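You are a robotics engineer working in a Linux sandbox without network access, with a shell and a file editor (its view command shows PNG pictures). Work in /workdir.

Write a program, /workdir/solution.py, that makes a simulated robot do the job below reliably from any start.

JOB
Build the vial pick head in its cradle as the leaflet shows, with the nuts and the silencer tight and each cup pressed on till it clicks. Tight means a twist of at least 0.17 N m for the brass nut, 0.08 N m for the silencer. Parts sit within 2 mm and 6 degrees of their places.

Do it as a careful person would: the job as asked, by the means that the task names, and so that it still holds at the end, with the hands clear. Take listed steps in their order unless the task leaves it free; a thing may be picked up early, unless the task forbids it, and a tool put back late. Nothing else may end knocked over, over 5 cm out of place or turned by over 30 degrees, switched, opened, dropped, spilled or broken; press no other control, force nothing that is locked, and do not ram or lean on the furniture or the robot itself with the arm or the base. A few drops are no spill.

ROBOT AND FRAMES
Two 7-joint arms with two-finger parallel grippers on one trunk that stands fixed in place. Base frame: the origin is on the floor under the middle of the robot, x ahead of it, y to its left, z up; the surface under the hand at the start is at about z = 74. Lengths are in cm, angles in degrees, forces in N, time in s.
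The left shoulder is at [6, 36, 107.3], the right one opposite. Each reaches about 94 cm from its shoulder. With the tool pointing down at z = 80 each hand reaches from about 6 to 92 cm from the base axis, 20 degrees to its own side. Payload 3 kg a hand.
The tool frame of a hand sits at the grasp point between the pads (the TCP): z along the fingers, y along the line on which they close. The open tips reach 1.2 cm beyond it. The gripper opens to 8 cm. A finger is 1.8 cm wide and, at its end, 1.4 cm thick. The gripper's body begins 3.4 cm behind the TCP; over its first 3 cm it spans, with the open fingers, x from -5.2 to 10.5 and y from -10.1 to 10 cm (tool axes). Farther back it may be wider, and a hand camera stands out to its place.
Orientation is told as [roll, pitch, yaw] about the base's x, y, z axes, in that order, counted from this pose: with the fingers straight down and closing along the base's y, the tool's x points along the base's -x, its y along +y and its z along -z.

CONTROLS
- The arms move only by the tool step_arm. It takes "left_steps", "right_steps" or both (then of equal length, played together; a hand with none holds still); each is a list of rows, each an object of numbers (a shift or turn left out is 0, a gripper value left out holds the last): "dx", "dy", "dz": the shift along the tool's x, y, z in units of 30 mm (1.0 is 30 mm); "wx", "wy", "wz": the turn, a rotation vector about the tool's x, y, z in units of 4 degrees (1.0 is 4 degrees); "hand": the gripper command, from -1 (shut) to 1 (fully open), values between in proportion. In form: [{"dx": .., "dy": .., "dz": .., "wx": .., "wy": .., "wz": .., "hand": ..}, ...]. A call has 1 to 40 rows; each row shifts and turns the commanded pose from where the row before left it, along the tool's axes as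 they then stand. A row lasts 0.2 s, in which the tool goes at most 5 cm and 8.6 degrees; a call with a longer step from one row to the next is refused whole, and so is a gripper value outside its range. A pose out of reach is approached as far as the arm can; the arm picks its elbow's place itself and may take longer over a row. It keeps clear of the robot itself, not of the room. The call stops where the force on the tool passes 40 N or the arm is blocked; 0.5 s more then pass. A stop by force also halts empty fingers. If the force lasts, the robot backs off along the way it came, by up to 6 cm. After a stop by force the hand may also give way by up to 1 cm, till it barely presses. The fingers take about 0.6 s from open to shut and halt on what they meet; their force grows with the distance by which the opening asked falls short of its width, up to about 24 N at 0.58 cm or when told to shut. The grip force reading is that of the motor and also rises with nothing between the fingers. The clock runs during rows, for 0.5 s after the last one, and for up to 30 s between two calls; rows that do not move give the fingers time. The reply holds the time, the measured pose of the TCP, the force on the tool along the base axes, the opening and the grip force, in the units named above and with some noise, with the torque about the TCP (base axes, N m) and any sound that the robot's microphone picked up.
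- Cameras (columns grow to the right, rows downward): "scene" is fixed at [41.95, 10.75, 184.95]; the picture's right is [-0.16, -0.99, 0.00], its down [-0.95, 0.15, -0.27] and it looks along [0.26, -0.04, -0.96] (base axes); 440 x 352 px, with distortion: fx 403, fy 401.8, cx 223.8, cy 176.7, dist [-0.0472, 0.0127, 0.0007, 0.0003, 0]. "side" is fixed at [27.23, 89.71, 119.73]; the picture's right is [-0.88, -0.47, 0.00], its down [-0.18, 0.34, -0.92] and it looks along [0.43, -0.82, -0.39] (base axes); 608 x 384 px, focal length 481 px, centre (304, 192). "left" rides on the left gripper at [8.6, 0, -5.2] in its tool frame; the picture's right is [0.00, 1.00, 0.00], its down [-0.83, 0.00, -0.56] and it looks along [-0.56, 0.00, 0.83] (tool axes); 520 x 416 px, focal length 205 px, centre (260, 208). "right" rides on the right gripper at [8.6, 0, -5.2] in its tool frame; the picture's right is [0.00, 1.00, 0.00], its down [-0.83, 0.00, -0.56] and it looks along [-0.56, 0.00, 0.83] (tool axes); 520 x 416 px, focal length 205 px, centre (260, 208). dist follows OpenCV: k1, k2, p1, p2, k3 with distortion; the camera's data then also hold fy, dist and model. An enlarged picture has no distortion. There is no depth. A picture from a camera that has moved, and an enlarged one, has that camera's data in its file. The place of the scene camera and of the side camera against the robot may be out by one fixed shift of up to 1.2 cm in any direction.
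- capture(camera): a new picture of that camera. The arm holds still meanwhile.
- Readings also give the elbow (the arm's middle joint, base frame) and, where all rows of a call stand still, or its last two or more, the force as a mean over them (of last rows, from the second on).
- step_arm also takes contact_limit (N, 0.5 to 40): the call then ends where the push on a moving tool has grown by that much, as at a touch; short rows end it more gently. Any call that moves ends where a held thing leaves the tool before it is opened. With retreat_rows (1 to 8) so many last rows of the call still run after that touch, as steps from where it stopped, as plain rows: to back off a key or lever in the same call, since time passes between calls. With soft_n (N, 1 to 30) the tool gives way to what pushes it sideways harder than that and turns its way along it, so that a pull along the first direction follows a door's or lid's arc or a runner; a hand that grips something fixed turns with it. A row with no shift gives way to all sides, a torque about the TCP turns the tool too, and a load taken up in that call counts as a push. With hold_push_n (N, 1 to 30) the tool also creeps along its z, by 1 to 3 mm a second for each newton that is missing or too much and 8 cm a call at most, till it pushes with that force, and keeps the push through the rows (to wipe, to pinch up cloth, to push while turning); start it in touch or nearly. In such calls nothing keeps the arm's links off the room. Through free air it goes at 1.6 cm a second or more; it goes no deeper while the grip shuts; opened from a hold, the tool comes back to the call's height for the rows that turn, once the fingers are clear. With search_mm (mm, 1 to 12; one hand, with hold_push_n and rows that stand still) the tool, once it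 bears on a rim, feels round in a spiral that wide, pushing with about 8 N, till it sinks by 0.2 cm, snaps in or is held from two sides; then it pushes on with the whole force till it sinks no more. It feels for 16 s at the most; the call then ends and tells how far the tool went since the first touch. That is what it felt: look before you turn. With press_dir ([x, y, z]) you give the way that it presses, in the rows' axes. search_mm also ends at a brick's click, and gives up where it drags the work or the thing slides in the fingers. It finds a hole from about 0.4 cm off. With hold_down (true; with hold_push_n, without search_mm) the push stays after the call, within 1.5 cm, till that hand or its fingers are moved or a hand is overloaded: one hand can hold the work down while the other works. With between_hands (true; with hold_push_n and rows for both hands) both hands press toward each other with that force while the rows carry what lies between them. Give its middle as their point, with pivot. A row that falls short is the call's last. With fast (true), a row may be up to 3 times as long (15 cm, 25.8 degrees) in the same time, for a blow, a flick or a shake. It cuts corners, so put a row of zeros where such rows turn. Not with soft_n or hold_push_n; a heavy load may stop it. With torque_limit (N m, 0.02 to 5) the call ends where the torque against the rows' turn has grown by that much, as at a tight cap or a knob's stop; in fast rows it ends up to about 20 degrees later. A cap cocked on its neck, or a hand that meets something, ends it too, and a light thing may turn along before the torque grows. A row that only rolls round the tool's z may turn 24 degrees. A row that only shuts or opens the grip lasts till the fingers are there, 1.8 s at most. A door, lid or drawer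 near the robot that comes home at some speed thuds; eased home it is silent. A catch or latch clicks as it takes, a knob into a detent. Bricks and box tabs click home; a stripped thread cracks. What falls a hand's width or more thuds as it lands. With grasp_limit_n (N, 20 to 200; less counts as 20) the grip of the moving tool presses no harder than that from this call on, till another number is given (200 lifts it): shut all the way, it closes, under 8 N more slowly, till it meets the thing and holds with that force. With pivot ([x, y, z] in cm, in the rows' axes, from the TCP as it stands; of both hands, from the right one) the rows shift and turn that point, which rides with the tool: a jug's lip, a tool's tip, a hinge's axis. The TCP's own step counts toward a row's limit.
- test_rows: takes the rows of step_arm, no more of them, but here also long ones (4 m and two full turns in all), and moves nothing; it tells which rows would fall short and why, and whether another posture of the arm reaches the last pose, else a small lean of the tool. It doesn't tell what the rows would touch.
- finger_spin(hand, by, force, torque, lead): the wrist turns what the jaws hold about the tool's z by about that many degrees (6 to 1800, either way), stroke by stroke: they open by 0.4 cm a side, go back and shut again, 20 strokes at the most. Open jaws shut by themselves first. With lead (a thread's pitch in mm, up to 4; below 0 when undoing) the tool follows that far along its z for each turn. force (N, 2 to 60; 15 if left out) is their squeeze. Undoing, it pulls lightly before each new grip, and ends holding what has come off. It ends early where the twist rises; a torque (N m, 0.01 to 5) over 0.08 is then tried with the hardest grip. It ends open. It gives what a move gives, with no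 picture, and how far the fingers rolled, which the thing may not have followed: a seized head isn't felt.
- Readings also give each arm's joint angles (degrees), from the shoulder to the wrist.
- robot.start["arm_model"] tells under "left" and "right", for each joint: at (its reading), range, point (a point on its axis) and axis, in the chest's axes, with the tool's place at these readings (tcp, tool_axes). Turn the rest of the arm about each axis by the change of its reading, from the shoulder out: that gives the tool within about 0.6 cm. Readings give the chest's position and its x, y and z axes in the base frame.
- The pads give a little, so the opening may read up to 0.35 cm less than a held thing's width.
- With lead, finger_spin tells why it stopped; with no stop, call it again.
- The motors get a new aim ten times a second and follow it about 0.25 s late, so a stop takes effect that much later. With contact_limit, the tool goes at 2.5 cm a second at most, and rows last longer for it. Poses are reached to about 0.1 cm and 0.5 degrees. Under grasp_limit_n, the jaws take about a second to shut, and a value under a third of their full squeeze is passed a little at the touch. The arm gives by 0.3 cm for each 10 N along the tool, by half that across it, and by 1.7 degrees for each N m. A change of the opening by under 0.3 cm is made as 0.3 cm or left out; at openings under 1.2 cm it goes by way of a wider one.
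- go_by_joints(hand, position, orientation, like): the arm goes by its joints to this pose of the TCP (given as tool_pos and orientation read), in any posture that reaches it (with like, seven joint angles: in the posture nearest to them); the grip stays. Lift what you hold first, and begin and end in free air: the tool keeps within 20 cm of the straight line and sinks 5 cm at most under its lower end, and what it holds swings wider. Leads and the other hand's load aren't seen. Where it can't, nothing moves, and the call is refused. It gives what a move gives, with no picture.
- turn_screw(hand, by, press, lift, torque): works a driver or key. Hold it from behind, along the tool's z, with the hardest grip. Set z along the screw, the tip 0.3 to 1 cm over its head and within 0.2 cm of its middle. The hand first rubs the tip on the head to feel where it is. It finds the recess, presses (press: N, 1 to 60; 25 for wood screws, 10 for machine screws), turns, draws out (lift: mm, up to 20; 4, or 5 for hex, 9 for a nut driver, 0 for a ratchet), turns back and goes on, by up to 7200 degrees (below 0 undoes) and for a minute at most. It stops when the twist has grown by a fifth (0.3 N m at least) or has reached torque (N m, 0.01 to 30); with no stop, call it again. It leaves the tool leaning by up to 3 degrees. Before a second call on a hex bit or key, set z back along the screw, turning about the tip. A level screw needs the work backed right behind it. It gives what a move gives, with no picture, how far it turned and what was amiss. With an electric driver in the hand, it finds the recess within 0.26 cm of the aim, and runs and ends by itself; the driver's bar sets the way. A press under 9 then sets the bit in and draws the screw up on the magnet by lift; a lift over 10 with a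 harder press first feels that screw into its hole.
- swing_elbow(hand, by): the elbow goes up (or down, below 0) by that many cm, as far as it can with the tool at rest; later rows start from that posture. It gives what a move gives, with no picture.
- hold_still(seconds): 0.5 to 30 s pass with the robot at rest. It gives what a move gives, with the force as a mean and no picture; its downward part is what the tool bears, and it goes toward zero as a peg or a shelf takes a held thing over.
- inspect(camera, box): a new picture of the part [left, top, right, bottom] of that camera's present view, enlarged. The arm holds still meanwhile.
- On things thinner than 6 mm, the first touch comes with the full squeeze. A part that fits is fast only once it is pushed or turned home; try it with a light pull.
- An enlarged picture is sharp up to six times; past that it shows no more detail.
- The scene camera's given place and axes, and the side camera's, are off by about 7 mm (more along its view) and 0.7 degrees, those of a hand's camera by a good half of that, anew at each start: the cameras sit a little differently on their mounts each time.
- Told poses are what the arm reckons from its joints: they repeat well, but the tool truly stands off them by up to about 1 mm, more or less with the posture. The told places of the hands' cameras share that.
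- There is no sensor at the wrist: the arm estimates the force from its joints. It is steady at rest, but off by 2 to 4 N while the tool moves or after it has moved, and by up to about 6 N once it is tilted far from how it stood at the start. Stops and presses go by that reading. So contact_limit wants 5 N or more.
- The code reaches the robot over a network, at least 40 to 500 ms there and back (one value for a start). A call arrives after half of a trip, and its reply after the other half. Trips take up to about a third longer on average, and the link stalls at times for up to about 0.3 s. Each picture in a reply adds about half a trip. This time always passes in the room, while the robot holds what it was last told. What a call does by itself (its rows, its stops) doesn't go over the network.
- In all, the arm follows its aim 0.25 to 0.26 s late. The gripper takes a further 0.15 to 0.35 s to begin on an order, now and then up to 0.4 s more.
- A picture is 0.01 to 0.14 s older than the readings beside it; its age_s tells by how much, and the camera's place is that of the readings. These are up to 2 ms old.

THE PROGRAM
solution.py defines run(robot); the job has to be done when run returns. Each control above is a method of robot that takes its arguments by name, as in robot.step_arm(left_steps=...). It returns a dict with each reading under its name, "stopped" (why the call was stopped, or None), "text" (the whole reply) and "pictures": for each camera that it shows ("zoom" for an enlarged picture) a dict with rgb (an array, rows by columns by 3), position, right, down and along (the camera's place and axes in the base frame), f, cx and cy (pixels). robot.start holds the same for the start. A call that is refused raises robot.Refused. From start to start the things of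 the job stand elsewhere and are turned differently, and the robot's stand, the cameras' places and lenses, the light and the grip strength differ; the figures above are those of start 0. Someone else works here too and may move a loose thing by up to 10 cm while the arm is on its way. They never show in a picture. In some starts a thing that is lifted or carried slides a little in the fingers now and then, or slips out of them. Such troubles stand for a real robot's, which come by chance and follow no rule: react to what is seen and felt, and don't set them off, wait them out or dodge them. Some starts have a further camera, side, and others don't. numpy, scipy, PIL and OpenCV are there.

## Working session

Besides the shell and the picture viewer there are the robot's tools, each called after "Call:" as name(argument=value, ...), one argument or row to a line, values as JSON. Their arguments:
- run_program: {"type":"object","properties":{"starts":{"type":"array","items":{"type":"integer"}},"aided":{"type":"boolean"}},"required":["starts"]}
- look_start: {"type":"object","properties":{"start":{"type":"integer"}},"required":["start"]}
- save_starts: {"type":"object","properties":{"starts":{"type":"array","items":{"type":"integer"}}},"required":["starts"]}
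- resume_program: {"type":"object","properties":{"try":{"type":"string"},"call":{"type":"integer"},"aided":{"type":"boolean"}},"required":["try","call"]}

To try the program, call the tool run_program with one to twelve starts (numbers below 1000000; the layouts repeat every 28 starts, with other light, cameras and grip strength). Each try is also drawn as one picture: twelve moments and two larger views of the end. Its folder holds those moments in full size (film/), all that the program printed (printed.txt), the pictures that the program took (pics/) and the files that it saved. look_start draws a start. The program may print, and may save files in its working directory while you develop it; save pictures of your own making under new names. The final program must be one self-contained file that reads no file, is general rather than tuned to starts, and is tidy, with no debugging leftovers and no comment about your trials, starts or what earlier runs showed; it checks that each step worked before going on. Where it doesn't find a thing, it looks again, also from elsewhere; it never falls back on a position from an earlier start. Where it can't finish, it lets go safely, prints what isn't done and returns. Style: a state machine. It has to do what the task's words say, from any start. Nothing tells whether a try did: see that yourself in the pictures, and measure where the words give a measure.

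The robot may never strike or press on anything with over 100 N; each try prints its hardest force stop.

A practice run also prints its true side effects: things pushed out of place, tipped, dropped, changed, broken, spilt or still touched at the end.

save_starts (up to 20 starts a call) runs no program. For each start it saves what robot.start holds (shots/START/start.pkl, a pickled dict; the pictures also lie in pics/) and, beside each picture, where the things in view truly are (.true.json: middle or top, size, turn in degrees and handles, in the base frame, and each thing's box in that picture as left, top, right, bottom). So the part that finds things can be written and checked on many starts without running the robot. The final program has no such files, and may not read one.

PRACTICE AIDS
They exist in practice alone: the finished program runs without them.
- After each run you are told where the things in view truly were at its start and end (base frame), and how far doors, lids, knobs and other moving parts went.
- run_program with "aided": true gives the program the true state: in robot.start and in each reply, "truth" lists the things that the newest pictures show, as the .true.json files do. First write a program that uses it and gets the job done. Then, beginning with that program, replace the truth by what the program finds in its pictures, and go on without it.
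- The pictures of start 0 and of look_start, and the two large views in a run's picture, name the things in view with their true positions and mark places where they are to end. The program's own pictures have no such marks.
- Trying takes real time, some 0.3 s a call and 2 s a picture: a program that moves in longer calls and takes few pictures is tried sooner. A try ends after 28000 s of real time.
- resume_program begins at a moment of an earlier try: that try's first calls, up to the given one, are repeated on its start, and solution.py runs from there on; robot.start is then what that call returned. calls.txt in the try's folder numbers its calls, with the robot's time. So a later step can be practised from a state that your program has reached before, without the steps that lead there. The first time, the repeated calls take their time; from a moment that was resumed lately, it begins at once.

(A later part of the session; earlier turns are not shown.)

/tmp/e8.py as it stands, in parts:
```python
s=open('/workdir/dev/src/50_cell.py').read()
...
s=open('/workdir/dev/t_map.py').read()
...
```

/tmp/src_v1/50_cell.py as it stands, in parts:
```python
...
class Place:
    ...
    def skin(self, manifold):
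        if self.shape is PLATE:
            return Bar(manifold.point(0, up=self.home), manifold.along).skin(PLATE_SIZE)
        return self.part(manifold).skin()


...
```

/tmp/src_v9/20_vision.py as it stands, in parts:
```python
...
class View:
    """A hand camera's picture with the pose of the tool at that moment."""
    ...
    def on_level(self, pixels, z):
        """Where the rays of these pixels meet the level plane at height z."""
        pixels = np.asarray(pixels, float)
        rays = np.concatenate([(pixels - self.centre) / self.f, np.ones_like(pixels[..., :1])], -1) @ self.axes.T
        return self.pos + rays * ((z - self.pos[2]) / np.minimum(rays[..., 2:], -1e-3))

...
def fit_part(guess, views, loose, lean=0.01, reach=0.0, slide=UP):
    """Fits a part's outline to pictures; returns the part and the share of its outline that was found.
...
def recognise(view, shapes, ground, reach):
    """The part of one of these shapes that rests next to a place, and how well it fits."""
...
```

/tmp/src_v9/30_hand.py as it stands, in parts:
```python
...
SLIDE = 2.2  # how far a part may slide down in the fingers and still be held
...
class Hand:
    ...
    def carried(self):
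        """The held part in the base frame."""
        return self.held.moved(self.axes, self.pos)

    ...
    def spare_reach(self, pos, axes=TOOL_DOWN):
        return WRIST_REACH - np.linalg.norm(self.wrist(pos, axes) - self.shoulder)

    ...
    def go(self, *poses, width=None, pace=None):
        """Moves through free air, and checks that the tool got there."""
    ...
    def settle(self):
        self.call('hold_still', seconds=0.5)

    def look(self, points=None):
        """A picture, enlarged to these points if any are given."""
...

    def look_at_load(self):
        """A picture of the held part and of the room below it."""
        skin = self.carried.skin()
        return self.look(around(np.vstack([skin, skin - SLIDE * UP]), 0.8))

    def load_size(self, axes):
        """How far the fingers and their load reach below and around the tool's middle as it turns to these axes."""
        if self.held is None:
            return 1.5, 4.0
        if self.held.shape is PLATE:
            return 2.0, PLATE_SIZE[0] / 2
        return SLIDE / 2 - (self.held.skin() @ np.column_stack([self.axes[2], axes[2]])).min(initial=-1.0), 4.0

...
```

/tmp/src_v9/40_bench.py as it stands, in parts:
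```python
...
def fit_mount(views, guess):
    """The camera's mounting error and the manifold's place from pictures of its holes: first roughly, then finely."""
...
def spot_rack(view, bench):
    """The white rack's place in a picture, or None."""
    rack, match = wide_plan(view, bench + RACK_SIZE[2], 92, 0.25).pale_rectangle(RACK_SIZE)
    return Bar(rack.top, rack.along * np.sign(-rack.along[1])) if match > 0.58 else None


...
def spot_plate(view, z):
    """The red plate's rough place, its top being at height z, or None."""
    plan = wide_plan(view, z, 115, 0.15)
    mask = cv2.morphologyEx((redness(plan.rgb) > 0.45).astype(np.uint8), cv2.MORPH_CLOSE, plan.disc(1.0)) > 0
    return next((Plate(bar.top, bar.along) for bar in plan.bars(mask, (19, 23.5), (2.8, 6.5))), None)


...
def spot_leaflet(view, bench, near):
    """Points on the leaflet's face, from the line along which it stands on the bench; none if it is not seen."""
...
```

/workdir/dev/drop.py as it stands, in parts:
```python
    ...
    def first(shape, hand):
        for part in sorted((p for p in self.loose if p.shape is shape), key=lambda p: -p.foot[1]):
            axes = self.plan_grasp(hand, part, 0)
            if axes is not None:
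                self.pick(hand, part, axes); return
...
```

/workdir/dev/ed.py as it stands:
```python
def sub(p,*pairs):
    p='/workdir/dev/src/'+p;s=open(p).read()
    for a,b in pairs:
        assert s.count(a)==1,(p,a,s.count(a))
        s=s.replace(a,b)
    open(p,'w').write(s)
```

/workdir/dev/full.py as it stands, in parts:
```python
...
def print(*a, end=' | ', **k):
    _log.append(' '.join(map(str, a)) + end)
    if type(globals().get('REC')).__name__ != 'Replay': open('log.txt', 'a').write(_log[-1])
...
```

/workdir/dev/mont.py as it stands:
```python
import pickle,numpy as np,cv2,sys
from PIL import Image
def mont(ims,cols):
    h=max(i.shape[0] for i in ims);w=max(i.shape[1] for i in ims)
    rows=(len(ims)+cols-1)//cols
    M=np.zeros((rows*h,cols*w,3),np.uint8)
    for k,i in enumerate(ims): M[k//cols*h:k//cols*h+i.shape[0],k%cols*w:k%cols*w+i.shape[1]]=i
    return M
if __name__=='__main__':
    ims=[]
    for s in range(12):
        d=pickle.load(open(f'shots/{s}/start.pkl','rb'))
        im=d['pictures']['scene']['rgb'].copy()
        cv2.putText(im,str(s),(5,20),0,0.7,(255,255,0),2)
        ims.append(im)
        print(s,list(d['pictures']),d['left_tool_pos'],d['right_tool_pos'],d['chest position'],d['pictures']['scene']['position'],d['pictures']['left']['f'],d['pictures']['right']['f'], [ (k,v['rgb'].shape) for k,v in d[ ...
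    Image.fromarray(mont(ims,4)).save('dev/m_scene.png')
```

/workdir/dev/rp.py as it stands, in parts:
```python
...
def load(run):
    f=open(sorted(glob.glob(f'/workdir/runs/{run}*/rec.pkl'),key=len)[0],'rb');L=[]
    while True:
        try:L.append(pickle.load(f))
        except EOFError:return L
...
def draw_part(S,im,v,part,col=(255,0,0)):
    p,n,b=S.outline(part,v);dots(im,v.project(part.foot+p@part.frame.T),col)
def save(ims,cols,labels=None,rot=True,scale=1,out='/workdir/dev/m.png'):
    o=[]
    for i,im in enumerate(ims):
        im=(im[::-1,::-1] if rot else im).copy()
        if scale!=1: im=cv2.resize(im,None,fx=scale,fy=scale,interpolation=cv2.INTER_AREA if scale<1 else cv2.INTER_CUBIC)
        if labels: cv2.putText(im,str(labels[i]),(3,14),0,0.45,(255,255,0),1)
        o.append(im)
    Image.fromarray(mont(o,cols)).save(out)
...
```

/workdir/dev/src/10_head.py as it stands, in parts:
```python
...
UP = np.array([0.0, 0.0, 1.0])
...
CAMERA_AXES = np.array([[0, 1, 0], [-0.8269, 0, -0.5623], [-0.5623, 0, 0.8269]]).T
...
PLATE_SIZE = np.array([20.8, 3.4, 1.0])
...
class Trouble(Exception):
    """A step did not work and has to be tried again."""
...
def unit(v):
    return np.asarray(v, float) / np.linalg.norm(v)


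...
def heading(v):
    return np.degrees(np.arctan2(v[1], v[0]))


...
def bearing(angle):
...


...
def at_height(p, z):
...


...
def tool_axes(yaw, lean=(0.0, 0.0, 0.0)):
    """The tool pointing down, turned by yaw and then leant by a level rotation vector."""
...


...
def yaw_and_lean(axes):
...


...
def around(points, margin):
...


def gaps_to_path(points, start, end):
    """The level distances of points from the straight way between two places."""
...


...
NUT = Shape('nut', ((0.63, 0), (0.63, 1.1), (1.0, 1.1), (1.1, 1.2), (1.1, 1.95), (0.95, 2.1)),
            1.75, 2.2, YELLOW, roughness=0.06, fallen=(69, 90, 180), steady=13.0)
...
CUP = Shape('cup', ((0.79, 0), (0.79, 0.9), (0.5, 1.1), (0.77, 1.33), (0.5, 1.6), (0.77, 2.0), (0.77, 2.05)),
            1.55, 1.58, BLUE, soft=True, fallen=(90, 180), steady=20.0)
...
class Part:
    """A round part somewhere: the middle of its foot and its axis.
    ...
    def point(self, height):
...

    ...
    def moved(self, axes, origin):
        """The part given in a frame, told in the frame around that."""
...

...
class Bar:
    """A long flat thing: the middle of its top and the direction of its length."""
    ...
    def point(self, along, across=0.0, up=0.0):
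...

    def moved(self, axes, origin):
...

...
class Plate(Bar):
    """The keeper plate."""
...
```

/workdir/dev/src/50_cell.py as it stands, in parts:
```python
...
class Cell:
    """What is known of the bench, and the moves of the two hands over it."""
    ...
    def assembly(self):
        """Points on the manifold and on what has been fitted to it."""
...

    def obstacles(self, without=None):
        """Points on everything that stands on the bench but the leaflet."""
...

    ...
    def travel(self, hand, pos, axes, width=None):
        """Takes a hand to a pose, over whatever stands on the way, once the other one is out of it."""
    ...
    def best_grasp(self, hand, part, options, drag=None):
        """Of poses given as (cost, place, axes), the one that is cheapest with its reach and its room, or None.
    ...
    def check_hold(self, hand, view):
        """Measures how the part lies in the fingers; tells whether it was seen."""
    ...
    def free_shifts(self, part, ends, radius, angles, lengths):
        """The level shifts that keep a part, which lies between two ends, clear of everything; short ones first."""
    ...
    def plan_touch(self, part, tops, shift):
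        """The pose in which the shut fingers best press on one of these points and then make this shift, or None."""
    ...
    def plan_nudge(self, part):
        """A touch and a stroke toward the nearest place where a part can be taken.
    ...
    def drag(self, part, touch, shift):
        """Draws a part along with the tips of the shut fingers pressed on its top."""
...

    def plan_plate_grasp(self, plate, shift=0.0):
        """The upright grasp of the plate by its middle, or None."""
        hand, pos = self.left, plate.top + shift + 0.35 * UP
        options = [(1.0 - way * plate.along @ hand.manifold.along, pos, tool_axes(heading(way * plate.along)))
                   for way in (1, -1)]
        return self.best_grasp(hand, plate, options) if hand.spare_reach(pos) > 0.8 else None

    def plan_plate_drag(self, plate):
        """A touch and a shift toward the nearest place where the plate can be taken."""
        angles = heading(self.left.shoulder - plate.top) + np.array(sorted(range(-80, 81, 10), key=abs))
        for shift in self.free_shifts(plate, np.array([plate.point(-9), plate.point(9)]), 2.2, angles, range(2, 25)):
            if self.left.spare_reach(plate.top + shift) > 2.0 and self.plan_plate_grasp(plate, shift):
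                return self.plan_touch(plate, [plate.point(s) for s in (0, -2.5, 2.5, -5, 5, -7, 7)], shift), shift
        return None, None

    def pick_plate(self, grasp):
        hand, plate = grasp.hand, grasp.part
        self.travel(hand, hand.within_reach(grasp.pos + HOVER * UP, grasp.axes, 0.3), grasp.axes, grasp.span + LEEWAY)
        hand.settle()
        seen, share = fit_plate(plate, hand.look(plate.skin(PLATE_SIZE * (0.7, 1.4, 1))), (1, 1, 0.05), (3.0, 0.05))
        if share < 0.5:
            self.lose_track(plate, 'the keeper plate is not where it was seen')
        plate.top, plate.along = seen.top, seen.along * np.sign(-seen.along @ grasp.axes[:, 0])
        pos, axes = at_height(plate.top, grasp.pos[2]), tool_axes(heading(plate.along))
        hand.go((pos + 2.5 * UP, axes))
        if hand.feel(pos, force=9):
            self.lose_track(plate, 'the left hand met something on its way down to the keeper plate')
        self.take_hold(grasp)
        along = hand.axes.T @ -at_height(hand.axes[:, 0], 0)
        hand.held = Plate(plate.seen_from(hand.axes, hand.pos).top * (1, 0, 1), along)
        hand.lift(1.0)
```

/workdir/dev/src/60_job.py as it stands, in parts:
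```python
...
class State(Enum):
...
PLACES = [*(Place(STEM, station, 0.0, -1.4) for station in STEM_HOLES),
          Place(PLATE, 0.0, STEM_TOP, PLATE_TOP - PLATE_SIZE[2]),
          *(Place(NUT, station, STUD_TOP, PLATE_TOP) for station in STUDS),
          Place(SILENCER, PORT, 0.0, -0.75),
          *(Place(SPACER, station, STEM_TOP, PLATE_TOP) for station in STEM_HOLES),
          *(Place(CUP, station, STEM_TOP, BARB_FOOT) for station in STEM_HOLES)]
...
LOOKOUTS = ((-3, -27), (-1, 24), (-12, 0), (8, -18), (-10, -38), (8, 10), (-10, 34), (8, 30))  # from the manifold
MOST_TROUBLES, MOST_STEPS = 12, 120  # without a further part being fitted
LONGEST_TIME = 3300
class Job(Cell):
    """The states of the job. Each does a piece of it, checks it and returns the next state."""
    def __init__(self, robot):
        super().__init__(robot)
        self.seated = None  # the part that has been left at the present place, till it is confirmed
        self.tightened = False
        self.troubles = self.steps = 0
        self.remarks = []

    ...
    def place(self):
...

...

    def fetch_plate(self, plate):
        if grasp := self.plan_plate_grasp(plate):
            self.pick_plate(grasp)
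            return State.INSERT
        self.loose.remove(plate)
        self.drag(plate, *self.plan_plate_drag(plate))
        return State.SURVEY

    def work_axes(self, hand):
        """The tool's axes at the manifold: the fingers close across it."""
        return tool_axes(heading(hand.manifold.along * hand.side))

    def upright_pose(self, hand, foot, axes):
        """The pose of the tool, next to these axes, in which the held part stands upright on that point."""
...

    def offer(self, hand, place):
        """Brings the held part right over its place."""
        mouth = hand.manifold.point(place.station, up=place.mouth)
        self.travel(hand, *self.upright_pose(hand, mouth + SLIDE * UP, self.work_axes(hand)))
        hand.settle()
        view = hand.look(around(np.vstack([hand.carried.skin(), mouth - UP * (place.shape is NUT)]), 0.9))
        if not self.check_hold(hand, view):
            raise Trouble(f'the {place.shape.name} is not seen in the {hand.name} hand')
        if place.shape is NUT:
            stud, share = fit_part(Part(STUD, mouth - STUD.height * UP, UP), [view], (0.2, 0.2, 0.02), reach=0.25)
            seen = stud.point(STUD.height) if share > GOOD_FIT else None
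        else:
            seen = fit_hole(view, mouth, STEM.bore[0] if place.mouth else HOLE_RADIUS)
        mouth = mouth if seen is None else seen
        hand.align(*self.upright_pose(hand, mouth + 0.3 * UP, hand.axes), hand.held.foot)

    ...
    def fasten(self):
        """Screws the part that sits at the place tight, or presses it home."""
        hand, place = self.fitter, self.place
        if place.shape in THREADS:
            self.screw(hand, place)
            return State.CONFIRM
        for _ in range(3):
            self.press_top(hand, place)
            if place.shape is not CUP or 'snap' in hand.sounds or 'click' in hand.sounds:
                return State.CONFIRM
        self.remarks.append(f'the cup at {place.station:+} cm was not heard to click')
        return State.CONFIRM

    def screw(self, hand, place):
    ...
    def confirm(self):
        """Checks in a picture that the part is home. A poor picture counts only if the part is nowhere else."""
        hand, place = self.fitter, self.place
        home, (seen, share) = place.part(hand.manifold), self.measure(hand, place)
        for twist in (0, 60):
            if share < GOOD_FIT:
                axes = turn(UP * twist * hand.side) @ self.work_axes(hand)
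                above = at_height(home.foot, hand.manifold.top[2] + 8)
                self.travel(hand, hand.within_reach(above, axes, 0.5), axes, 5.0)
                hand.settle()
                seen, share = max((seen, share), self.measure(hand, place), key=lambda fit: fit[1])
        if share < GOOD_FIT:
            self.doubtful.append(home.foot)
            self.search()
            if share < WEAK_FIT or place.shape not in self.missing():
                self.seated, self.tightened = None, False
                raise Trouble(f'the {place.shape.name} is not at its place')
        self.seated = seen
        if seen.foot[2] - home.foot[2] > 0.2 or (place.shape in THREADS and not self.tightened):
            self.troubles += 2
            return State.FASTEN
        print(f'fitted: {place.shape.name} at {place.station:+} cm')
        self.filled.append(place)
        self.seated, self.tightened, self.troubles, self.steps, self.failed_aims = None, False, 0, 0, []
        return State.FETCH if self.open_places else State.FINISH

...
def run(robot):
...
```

```bash
cd /workdir/dev; cat > pv.py <<'E'
from rp import *
import json,os
def calls(run):
    """call number -> picture file stem, for capture and inspect calls"""
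    C=[l.split() for l in open(f'/workdir/runs/{run}/calls.txt')]
    C=[(int(c[0]),c[-1]) for c in C if c and c[0].isdigit()]
    return C
def pics(run): return sorted((os.path.basename(f)[:-4] for f in glob.glob(f'/workdir/runs/{run}/pics/*.png')),key=lambda n:int(n.split('_')[0]))
def pic(run,name):
    d=json.load(open(f'/workdir/runs/{run}/pics/{name}.json'));d['rgb']=np.array(Image.open(f'/workdir/runs/{run}/pics/{name}.png').convert('RGB'));return d
def view(S,run,name,mount=np.zeros(6),width=8.0):
    d=pic(run,name);told=np.column_stack([d['right'],d['down'],d['along']]);ax=told@S.CAMERA_AXES.T
    return S.View(d,np.array(d['position'])-ax@S.CAMERA_PLACE,mount,width)
def shots(run):
    P=[p for p in pics(run) if not p.startswith('000')];C=[c for c in calls(run) if c[1] in('capture','inspect')]
    return P,C
if __name__=='__main__':
    ims=[];lab=[]
    for run,a,b in(('033_start17',530,623),('033_start15',525,600)):
        P,C=shots(run);print(len(P),len(C))
        for p,(n,k) in zip(P,C):
            if a<=n<=b and k=='inspect': ims.append(pic(run,p)['rgb']);lab.append(f'{run[-2:]} c{n} {p}')
    print(lab);save(ims[:30],6,lab,scale=0.55)
E
timeout 100 python3 pv.py; ls ../runs/033_start20/pics | grep png | tr '\n' ' '
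```

```text
167 167
143 143
['17 c539 594_zoom', '17 c545 601_zoom', '17 c565 621_zoom', '17 c568 624_zoom', '17 c571 627_zoom', '17 c585 641_zoom', '17 c588 644_zoom', '17 c594 650_zoom', '17 c604 661_zoom', '17 c610 667_zoom', '17 c620 677_zoom', '17 c623 680_zoom', '15 c529 584_zoom', '15 c539 594_zoom', '15 c545 600_zoom', '15 c549 604_zoom', '15 c553 608_zoom', '15 c561 616_zoom', '15 c567 623_zoom', '15 c571 627_zoom', '15 c575 631_zoom', '15 c583 639_zoom', '15 c589 645_zoom', '15 c593 649_zoom', '15 c597 653_zoom']
000_left.png 000_right.png 000_scene.png 000_side.png 003_left.png 007_zoom.png 011_zoom.png 014_zoom.png 018_zoom.png 022_zoom.png 025_zoom.png 029_zoom.png 032_zoom.png 035_left.png 036_zoom.png 037_zoom.png 044_zoom.png 048_zoom.png 051_zoom.png 055_zoom.png 059_zoom.png 062_zoom.png 066_zoom.png 069_zoom.png 072_right.png 073_zoom.png 074_zoom.png 075_zoom.png 076_zoom.png 077_zoom.png 078_zoom.png 079_zoom.png 080_zoom.png 081_zoom.png 082_zoom.png 083_zoom.png 084_zoom.png 088_zoom.png 095_right.png 096_zoom.png 106_zoom.png 112_right.png 113_zoom.png 125_zoom.png 132_zoom.png 137_zoom.png 141_zoom.png 148_zoom.png 155_zoom.png 158_zoom.png 165_zoom.png 172_zoom.png 175_zoom.png 182_zoom.png 188_zoom.png 191_zoom.png 198_zoom.png 205_zoom.png 209_left.png 210_zoom.png 213_left.png 215_left.png 216_zoom.png 218_left.png 219_zoom.png 221_left.png 222_zoom.png 224_left.png 227_left.png 228_zoom.png 230_left.png 232_left.png 233_zoom.png 235_left.png 236_zoom.png 238_left.png 239_zoom.png 242_left.png 
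```

View /workdir/dev/m.png

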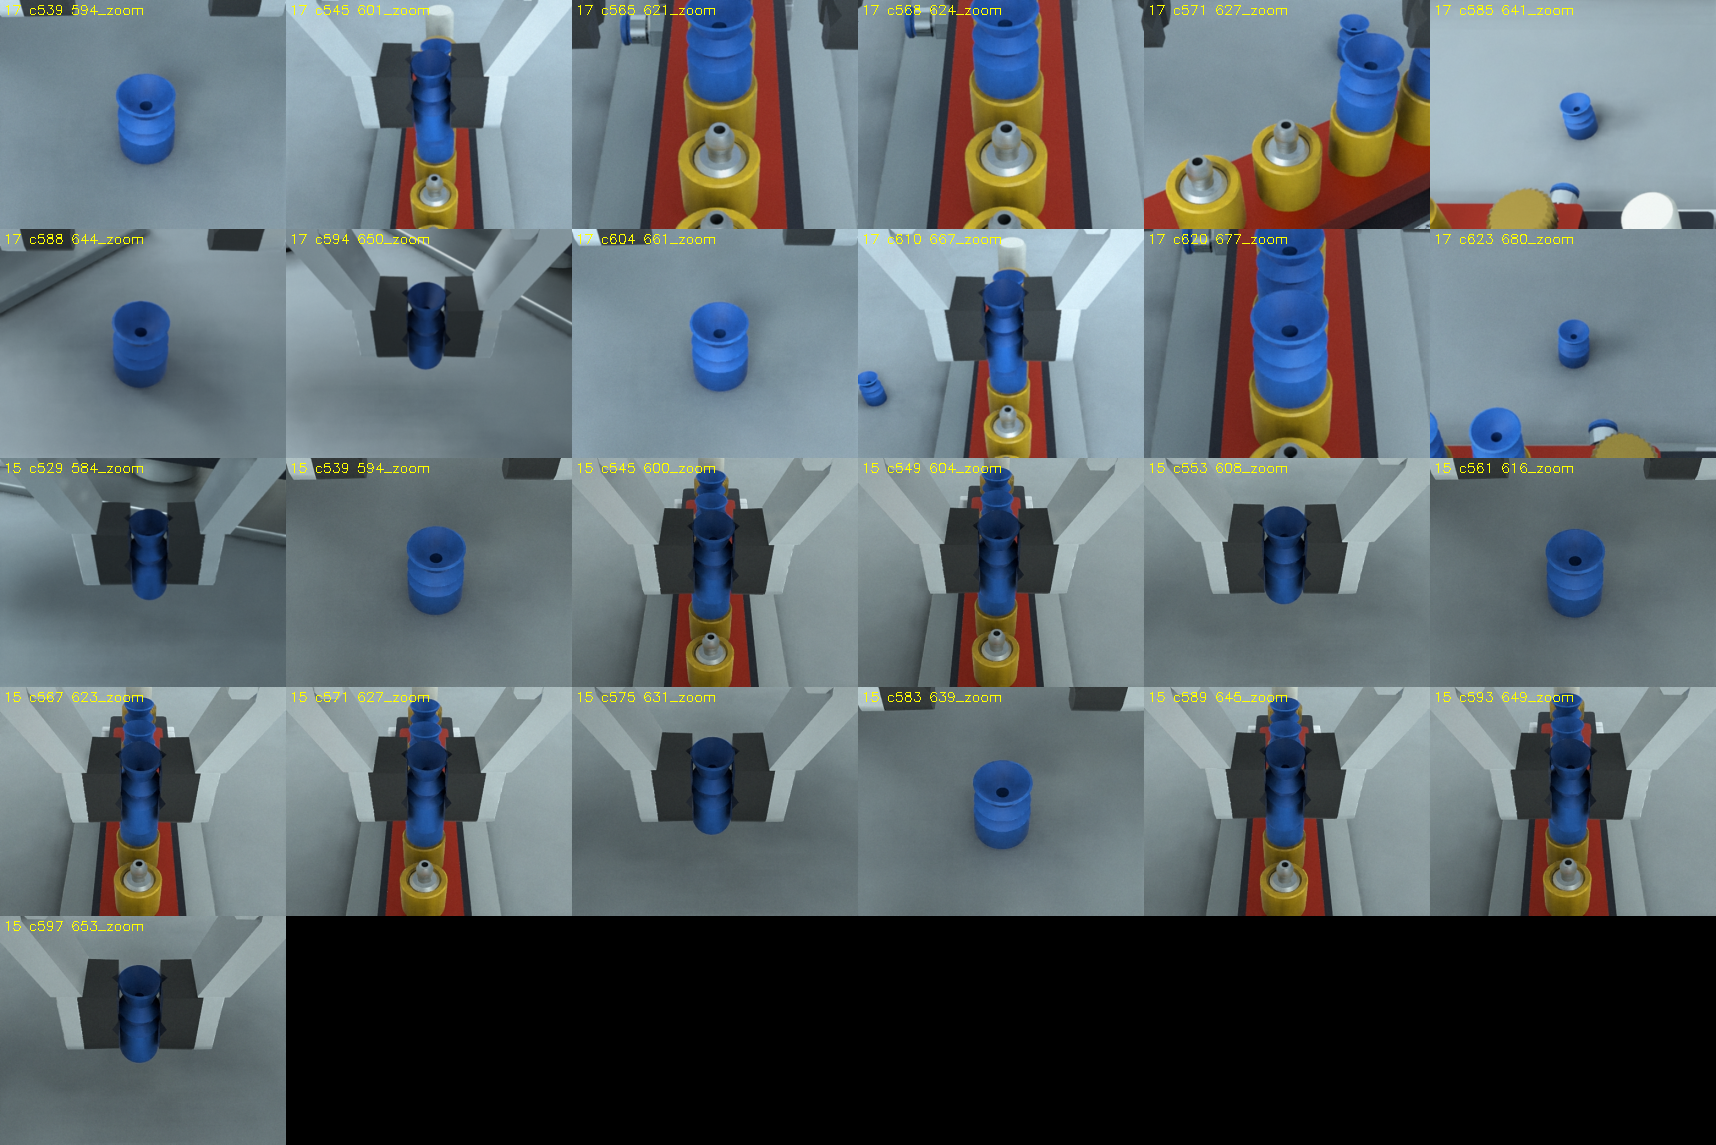

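```bash
cd /workdir/dev; cat > t_c17.py <<'E'
from pv import *
S=src()
def calib(run):
    P,C=shots(run);z=[p for p in P if p.endswith('zoom')][:8]
    return S.fit_mount([view(S,run,p) for p in z],S.Bar(np.array([77,12,78.6]),np.array([0,-1.0,0])))
if __name__=='__main__':
  ims=[];lab=[]
  for run,names in(('033_start17',('601_zoom','667_zoom')),('033_start15',('600_zoom','608_zoom'))):
    mount,man=calib(run)
    for nm in names:
      for w in (1.05,1.15):
        v=view(S,run,nm,mount,w)
        h=types.SimpleNamespace(axes=v.tool_axes,pos=v.tool_pos,width=w,span=1.58,held=S.Part(S.CUP,np.array([0,0,1.55]),np.array([0,0,-1.0])))
        h.held.pinch=(0.0,1-(w+0.04)/1.58,0.0);h.carried=h.held.moved(h.axes,h.pos)
        ok=S.Cell.check_hold(None,h,v);p=h.held.moved(h.axes,h.pos)
        print(run[-2:],nm,w,ok,h.held.foot,round(p.tilt,1),round(S.fit_part(h.carried,[v],h.axes*(0.04,0.03,0.1))[1],2))
        im=img(v);draw_part(S,im,v,p);ims.append(im[20:330,160:360]);lab.append(nm+str(w))
  save(ims,8,lab,scale=1.2)
E
timeout 100 python3 t_c17.py
```

```text
17 601_zoom 1.05 False [0.   0.   1.55] 0.1 0.38
17 601_zoom 1.15 True [ 0.24 -0.06  2.34] 6.3 0.48
17 667_zoom 1.05 True [ 0.17 -0.13  2.29] 6.0 0.42
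17 667_zoom 1.15 True [ 0.24 -0.07  2.24] 6.1 0.49
15 600_zoom 1.05 True [-0.01  0.    1.47] 0.2 0.56
15 600_zoom 1.15 False [0.   0.   1.55] 0.2 0.54
15 608_zoom 1.05 True [-0.03 -0.    1.54] 0.3 0.98
15 608_zoom 1.15 True [-0.05 -0.    1.55] 0.3 0.92
```

View /workdir/dev/m.png

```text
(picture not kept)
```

```bash
cd /workdir/dev; cat > t_p20.py <<'E'
from t_c17 import *
import time
def job20():
    run='033_start20';mount,man=calib(run)
    j=S.Job(types.SimpleNamespace(start=pickle.load(open('/workdir/shots/20/start.pkl','rb'))))
    j.left.manifold=j.right.manifold=man;j.bench=man.top[2]-S.MANIFOLD_HEIGHT
    v=view(S,run,'035_left',mount);j.leaflet=S.spot_leaflet(v,j.bench,man.top);j.rack=S.spot_rack(v,j.bench)
    pl=S.spot_plate(view(S,run,'213_left',mount),j.bench+1);j.filled=S.PLACES[:5]
    j.loose=[S.Part(S.SILENCER,j.rack.point(-9.5,up=-0.6),S.UP,0.6)]
    return j,pl
if __name__=='__main__':
    j,pl=job20();print('plate',pl.top,pl.along,'rack',j.rack.top,j.rack.along,'shoulder',j.left.shoulder,'leaflet',j.leaflet[0],j.leaflet[j.leaflet[:,2]<j.bench+0.1][-1],j.leaflet[-1])
    angles=S.heading(j.left.shoulder-pl.top)+np.array(sorted(range(-80,81,10),key=abs))
    sh=list(j.free_shifts(pl,np.array([pl.point(-9),pl.point(9)]),2.2,angles,range(2,25)));print(len(sh),'free shifts')
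    print([(np.round(s[:2],1).tolist(),round(j.left.spare_reach(pl.top+s),1),bool(j.plan_plate_grasp(pl,s))) for s in sh if j.left.spare_reach(pl.top+s)>0][:40])
    print(j.plan_plate_drag(pl))
E
timeout 100 python3 t_p20.py; python3 - <<'E'
import re,glob,json
for f in sorted(glob.glob('/workdir/shots/*/pics/000_scene.true.json'),key=lambda f:int(f.split('/')[3])):
    d=json.load(open(f));d=d if isinstance(d,list) else d.get('things',d)
    print(f.split('/')[3],[(t['centre'][:2],t.get('yaw',t.get('turn'))) for t in d if 'plate' in t['name']],end='; ')
E
```

```text
plate [93.35 32.6  74.93] [-0.61  0.79  0.  ] rack [73.97 40.25 75.53] [ 0.05 -1.   -0.  ] shoulder [  6.02  36.   107.3 ] leaflet [ 88.47 -21.41  73.93] [87.77 18.58 73.93] [ 97.67  18.75 101.13]
182 free shifts
[([-7.8, 1.7], np.float64(0.1), False), ([-8.1, 7.4], np.float64(0.3), False), ([-9.3, 17.7], np.float64(0.3), False), ([-9.8, 18.6], np.float64(0.6), False), ([-10.3, 19.5], np.float64(0.8), True), ([-10.7, 20.4], np.float64(1.1), False), ([-11.2, 21.2], np.float64(1.4), False)]
(None, None)
0 [([87.4, 37.2], -81.0)]; 1 [([85.2, 43.5], -61.0)]; 2 [([91.9, 39.1], -75.0)]; 3 [([86.8, 43.2], -89.0)]; 4 [([93.8, 32.6], -121.0)]; 5 [([89.8, 39.4], -63.0)]; 6 [([76.9, 39.0], -90.0)]; 7 [([88.5, 35.2], -94.0)]; 8 [([80.7, 43.1], -76.0)]; 9 [([92.2, 39.7], -121.0)]; 10 [([89.8, 42.0], -99.0)]; 11 [([76.8, 38.0], -52.0)]; 12 [([77.3, 43.9], -111.0)]; 13 [([77.5, 43.3], -53.0)]; 17 [([90.4, 38.3], -53.0)]; 20 [([93.6, 32.7], -52.0)]; 
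```

```bash
cd /workdir/dev; cat > /tmp/e4.py <<'E'
from ed import sub
sub('30_hand.py',("return 2.0, PLATE_SIZE[0] / 2\n","return 2.0, PLATE_SIZE[0] / 2 + abs(self.held.top[0])\n"))
sub('50_cell.py',
('''    def plan_plate_grasp(self, plate, shift=0.0):
        """The upright grasp of the plate by its middle, or None."""
        hand, pos = self.left, plate.top + shift + 0.35 * UP
        options = [(1.0 - way * plate.along @ hand.manifold.along, pos, tool_axes(heading(way * plate.along)))
                   for way in (1, -1)]
        return self.best_grasp(hand, plate, options) if hand.spare_reach(pos) > 0.8 else None

    def plan_plate_drag(self, plate):
        """A touch and a shift toward the nearest place where the plate can be taken."""
        angles = heading(self.left.shoulder - plate.top) + np.array(sorted(range(-80, 81, 10), key=abs))
        for shift in self.free_shifts(plate, np.array([plate.point(-9), plate.point(9)]), 2.2, angles, range(2, 25)):
            if self.left.spare_reach(plate.top + shift) > 2.0 and self.plan_plate_grasp(plate, shift):
                return self.plan_touch(plate, [plate.point(s) for s in (0, -2.5, 2.5, -5, 5, -7, 7)], shift), shift
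        return None, None
''','''    def plan_plate_grasp(self, plate, stations, shift=0.0, spare=0.8):
        """The upright grasp of the plate at the most central of these stations that is within reach, or None."""
        hand, options = self.left, []
        for station, way in product(stations, (1, -1)):
            pos, along = plate.point(station, up=0.35) + shift, way * plate.along
            if hand.spare_reach(pos) > spare:
                options.append((1.0 + abs(station) - along @ hand.manifold.along, pos, tool_axes(heading(along))))
        return self.best_grasp(hand, plate, options)

    def plan_plate_drag(self, plate, stations, radius):
        """A touch and a shift toward the nearest place where the plate can be taken at one of these stations."""
        angles = heading(self.left.shoulder - plate.top) + np.array(sorted(range(-80, 81, 10), key=abs))
        for shift in self.free_shifts(plate, np.array([plate.point(-9), plate.point(9)]), radius, angles, range(2, 25)):
            if self.plan_plate_grasp(plate, stations, shift, spare=2.0):
                return self.plan_touch(plate, [plate.point(s) for s in (0, -2.5, 2.5, -5, 5, -7, 7)], shift), shift
        return None, None
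'''),
('''        plate.top, plate.along = seen.top, seen.along * np.sign(-seen.along @ grasp.axes[:, 0])
        pos, axes = at_height(plate.top, grasp.pos[2]), tool_axes(heading(plate.along))
''','''        station = (plate.top - grasp.pos) @ grasp.axes[:, 0]
        plate.top, plate.along = seen.top, seen.along * np.sign(-seen.along @ grasp.axes[:, 0])
        pos, axes = at_height(plate.point(station), grasp.pos[2]), tool_axes(heading(plate.along))
'''))
sub('60_job.py',
('''    def fetch_plate(self, plate):
        if grasp := self.plan_plate_grasp(plate):
            self.pick_plate(grasp)
            return State.INSERT
        self.loose.remove(plate)
        self.drag(plate, *self.plan_plate_drag(plate))
        return State.SURVEY
''','''    def fetch_plate(self, plate):
        """Takes the plate, or first draws it within reach."""
        for stations, radius in PLATE_HOLDS:
            if grasp := self.plan_plate_grasp(plate, stations):
                self.pick_plate(grasp)
                return State.INSERT
            touch, shift = self.plan_plate_drag(plate, stations, radius)
            if touch:
                break
        self.loose.remove(plate)
        self.drag(plate, touch, shift)
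        return State.SURVEY
'''),
("MOST_TROUBLES, MOST_STEPS = 12,","""# Where along it the plate may be held, and how much room it needs when it is drawn; the best way first.
PLATE_HOLDS = (((0.0,), 2.2), ((0.0, 1.2, -1.2, 2.4, -2.4), 1.6), ((3.5, -3.5), 1.4))
MOST_TROUBLES, MOST_STEPS = 12,"""),
('''        mouth = hand.manifold.point(place.station, up=place.mouth)
        self.travel(hand, *self.upright_pose(hand, mouth + SLIDE * UP, self.work_axes(hand)))
        hand.settle()
        view = hand.look(around(np.vstack([hand.carried.skin(), mouth - UP * (place.shape is NUT)]), 0.9))
        if not self.check_hold(hand, view):
            raise Trouble(f'the {place.shape.name} is not seen in the {hand.name} hand')
''','''        mouth = hand.manifold.point(place.station, up=place.mouth)
        # A held cup does not stand out from the fitted ones, so it is measured beside their row.
        aside = 4.0 * unit(at_height(hand.shoulder - mouth, 0)) * (place.shape is CUP)
        self.travel(hand, *self.upright_pose(hand, mouth + aside + SLIDE * UP, self.work_axes(hand)))
        view = hand.look_down_to(mouth + aside - UP * (place.shape is NUT))
        if not self.check_hold(hand, view):
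            raise Trouble(f'the {place.shape.name} is not seen in the {hand.name} hand')
        if place.shape is CUP:
            hand.go(self.upright_pose(hand, mouth + SLIDE * UP, self.work_axes(hand)), pace=1.5)
            view = hand.look_down_to(mouth)
'''),
('''            if place.shape is not CUP or 'snap' in hand.sounds or 'click' in hand.sounds:
                return State.CONFIRM
        self.remarks.append(f'the cup at {place.station:+} cm was not heard to click')
        return State.CONFIRM
''','''            self.fastened = 'snap' in hand.sounds or 'click' in hand.sounds
            if self.fastened or place.shape is not CUP:
                break
        return State.CONFIRM
'''),
("""        print(f'fitted: {place""","""        if place.shape is CUP and not self.fastened:
            self.remarks.append(f'the cup at {place.station:+} cm was not heard to click')
        print(f'fitted: {place"""))
sub('30_hand.py',
('''    def look_at_load(self):
''','''    def look_down_to(self, point):
        """A steady picture of the held part and of a point below it."""
        self.settle()
        return self.look(around(np.vstack([self.carried.skin(), point]), 0.9))

    def look_at_load(self):
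'''))
E
PYTHONPATH=. python3 /tmp/e4.py; sed -i 's/self\.tightened/self.fastened/g' src/60_job.py; cat > t_p20b.py <<'E'
from t_p20 import *
j,pl=job20()
def plan(j,pl):
    for k,(st,r) in enumerate(S.PLATE_HOLDS):
        if g:=j.plan_plate_grasp(pl,st): return 'grasp',k,g,None
        t,sh=j.plan_plate_drag(pl,st,r)
        if t: return 'drag',k,t,sh
    return 'none',-1,None,sh
j.loose.append(pl);w,k,t,sh=plan(j,pl);print(w,k,t.pos,S.yaw_and_lean(t.axes),sh,round(t.cost,1))
for f in (1.0,0.93,0.85,0.7):
    q=S.Plate(pl.top+f*sh,pl.along);j.loose[-1]=q;w,k,g,s2=plan(j,q);print(f,q.top,w,k,g and round((q.top-g.pos)@g.axes[:,0],1),g and round(S.yaw_and_lean(g.axes)[0]),s2)
rng=np.random.default_rng(1);from collections import Counter;C=Counter();t0=time.time()
while time.time()-t0<45:
    j.rack=S.Bar(np.array([rng.uniform(61,75),rng.uniform(33,46),75.53]),S.bearing(rng.uniform(-110,-55)))
    q=S.Plate(np.array([rng.uniform(80,95),rng.uniform(32,46),74.93]),S.bearing(rng.uniform(-125,-50)))
    j.loose=[S.Part(S.SILENCER,j.rack.point(-9.5,up=-0.6),S.UP,0.6)]
    o=np.vstack([j.obstacles(),j.leaflet[j.leaflet[:,2]<78]])
    if S.gaps_to_path(o,q.point(-9),q.point(9)).min()<4 or S.gaps_to_path(j.assembly(),j.rack.point(-9),j.rack.point(9)).min()<5: continue
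    j.loose.append(q);w,k,t,sh=plan(j,q);C[w,k]+=1
    if w=='none':print('none',q.top[:2],round(S.heading(q.along)),j.rack.top[:2],round(S.heading(j.rack.along)),sh)
print(C)
E
timeout 120 python3 t_p20b.py
```

```text
drag 1 [93.26 32.6  76.29] (np.float64(180.0), array([ -0., -40.,   0.])) [-8.33  3.4   0.  ] 2.5
1.0 [85.02 36.   74.93] grasp 1 -1.2 -52 None
0.93 [85.61 35.76 74.93] grasp 1 -2.4 -52 None
0.85 [86.27 35.49 74.93] grasp 1 -2.4 -52 None
0.7 [87.52 34.98 74.93] drag 1 0.8 30 [-2.81  1.06  0.  ]
Counter({('drag', 0): 56, ('grasp', 0): 11, ('drag', 2): 1})
```

```bash
cd /workdir/dev; cat > t_n17.py <<'E'
from t_c17 import *
import time
run='033_start17';mount,man=calib(run);P,C=shots(run)
j=S.Job(types.SimpleNamespace(start=pickle.load(open('/workdir/shots/17/start.pkl','rb'))))
j.left.manifold=j.right.manifold=man;j.bench=man.top[2]-S.MANIFOLD_HEIGHT
w=[p for p in P if p.endswith('left')][1]
v=view(S,run,w,mount);j.leaflet=S.spot_leaflet(v,j.bench,man.top);j.rack=S.spot_rack(v,j.bench);j.filled=S.PLACES[:18]
print('leaflet',j.leaflet[0],j.leaflet[j.leaflet[:,2]<j.bench+0.1][-1],j.leaflet[-1],j.left.shoulder,j.right.shoulder)
if __name__=='__main__':
  ims=[];lab=[]
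  for p,(n,k) in zip(P,C):
    if n in(585,623,626,633,636,639,646,649):
        v=view(S,run,p,mount);g=v.on_level(v.size/2,j.bench+1)-S.UP
        part,sh=S.recognise(v,[S.CUP],g,0.9);t=time.time()
        to,st=j.plan_nudge(part)
        print(n,part.middle,round(part.tilt),round(sh,2),to and (to.hand.name,to.pos,np.round(S.yaw_and_lean(to.axes)[1]),round(to.cost,1)),st,round(time.time()-t,1))
        ims.append(img(v));lab.append(n)
  ims.append(np.array(Image.open('/workdir/runs/033_start17/film.png').convert('RGB'))[600:,60:580][::-1,::-1]);lab.append('end')
  save(ims,5,lab,scale=0.6)
E
timeout 200 python3 t_n17.py
```

```text
leaflet [100.51 -18.01  73.9 ] [99.74 25.98 73.9 ] [109.64  26.15 101.1 ] [  6.01  36.01 107.3 ] [  6.01 -35.99 107.3 ]
585 [86.92  4.13 74.92] 0 1.0 None None 7.9
623 [87.28  4.74 74.92] 0 1.0 None None 7.7
626 [87.31  4.74 74.92] 0 1.0 None None 7.7
633 [87.31  4.78 74.92] 0 0.99 None None 7.6
636 [87.33  4.77 74.92] 0 0.99 None None 7.8
639 [87.32  4.78 74.92] 0 1.0 None None 8.0
646 [87.61  5.53 74.92] 0 1.0 None None 7.9
649 [87.63  5.54 74.92] 0 1.0 None None 8.1
```

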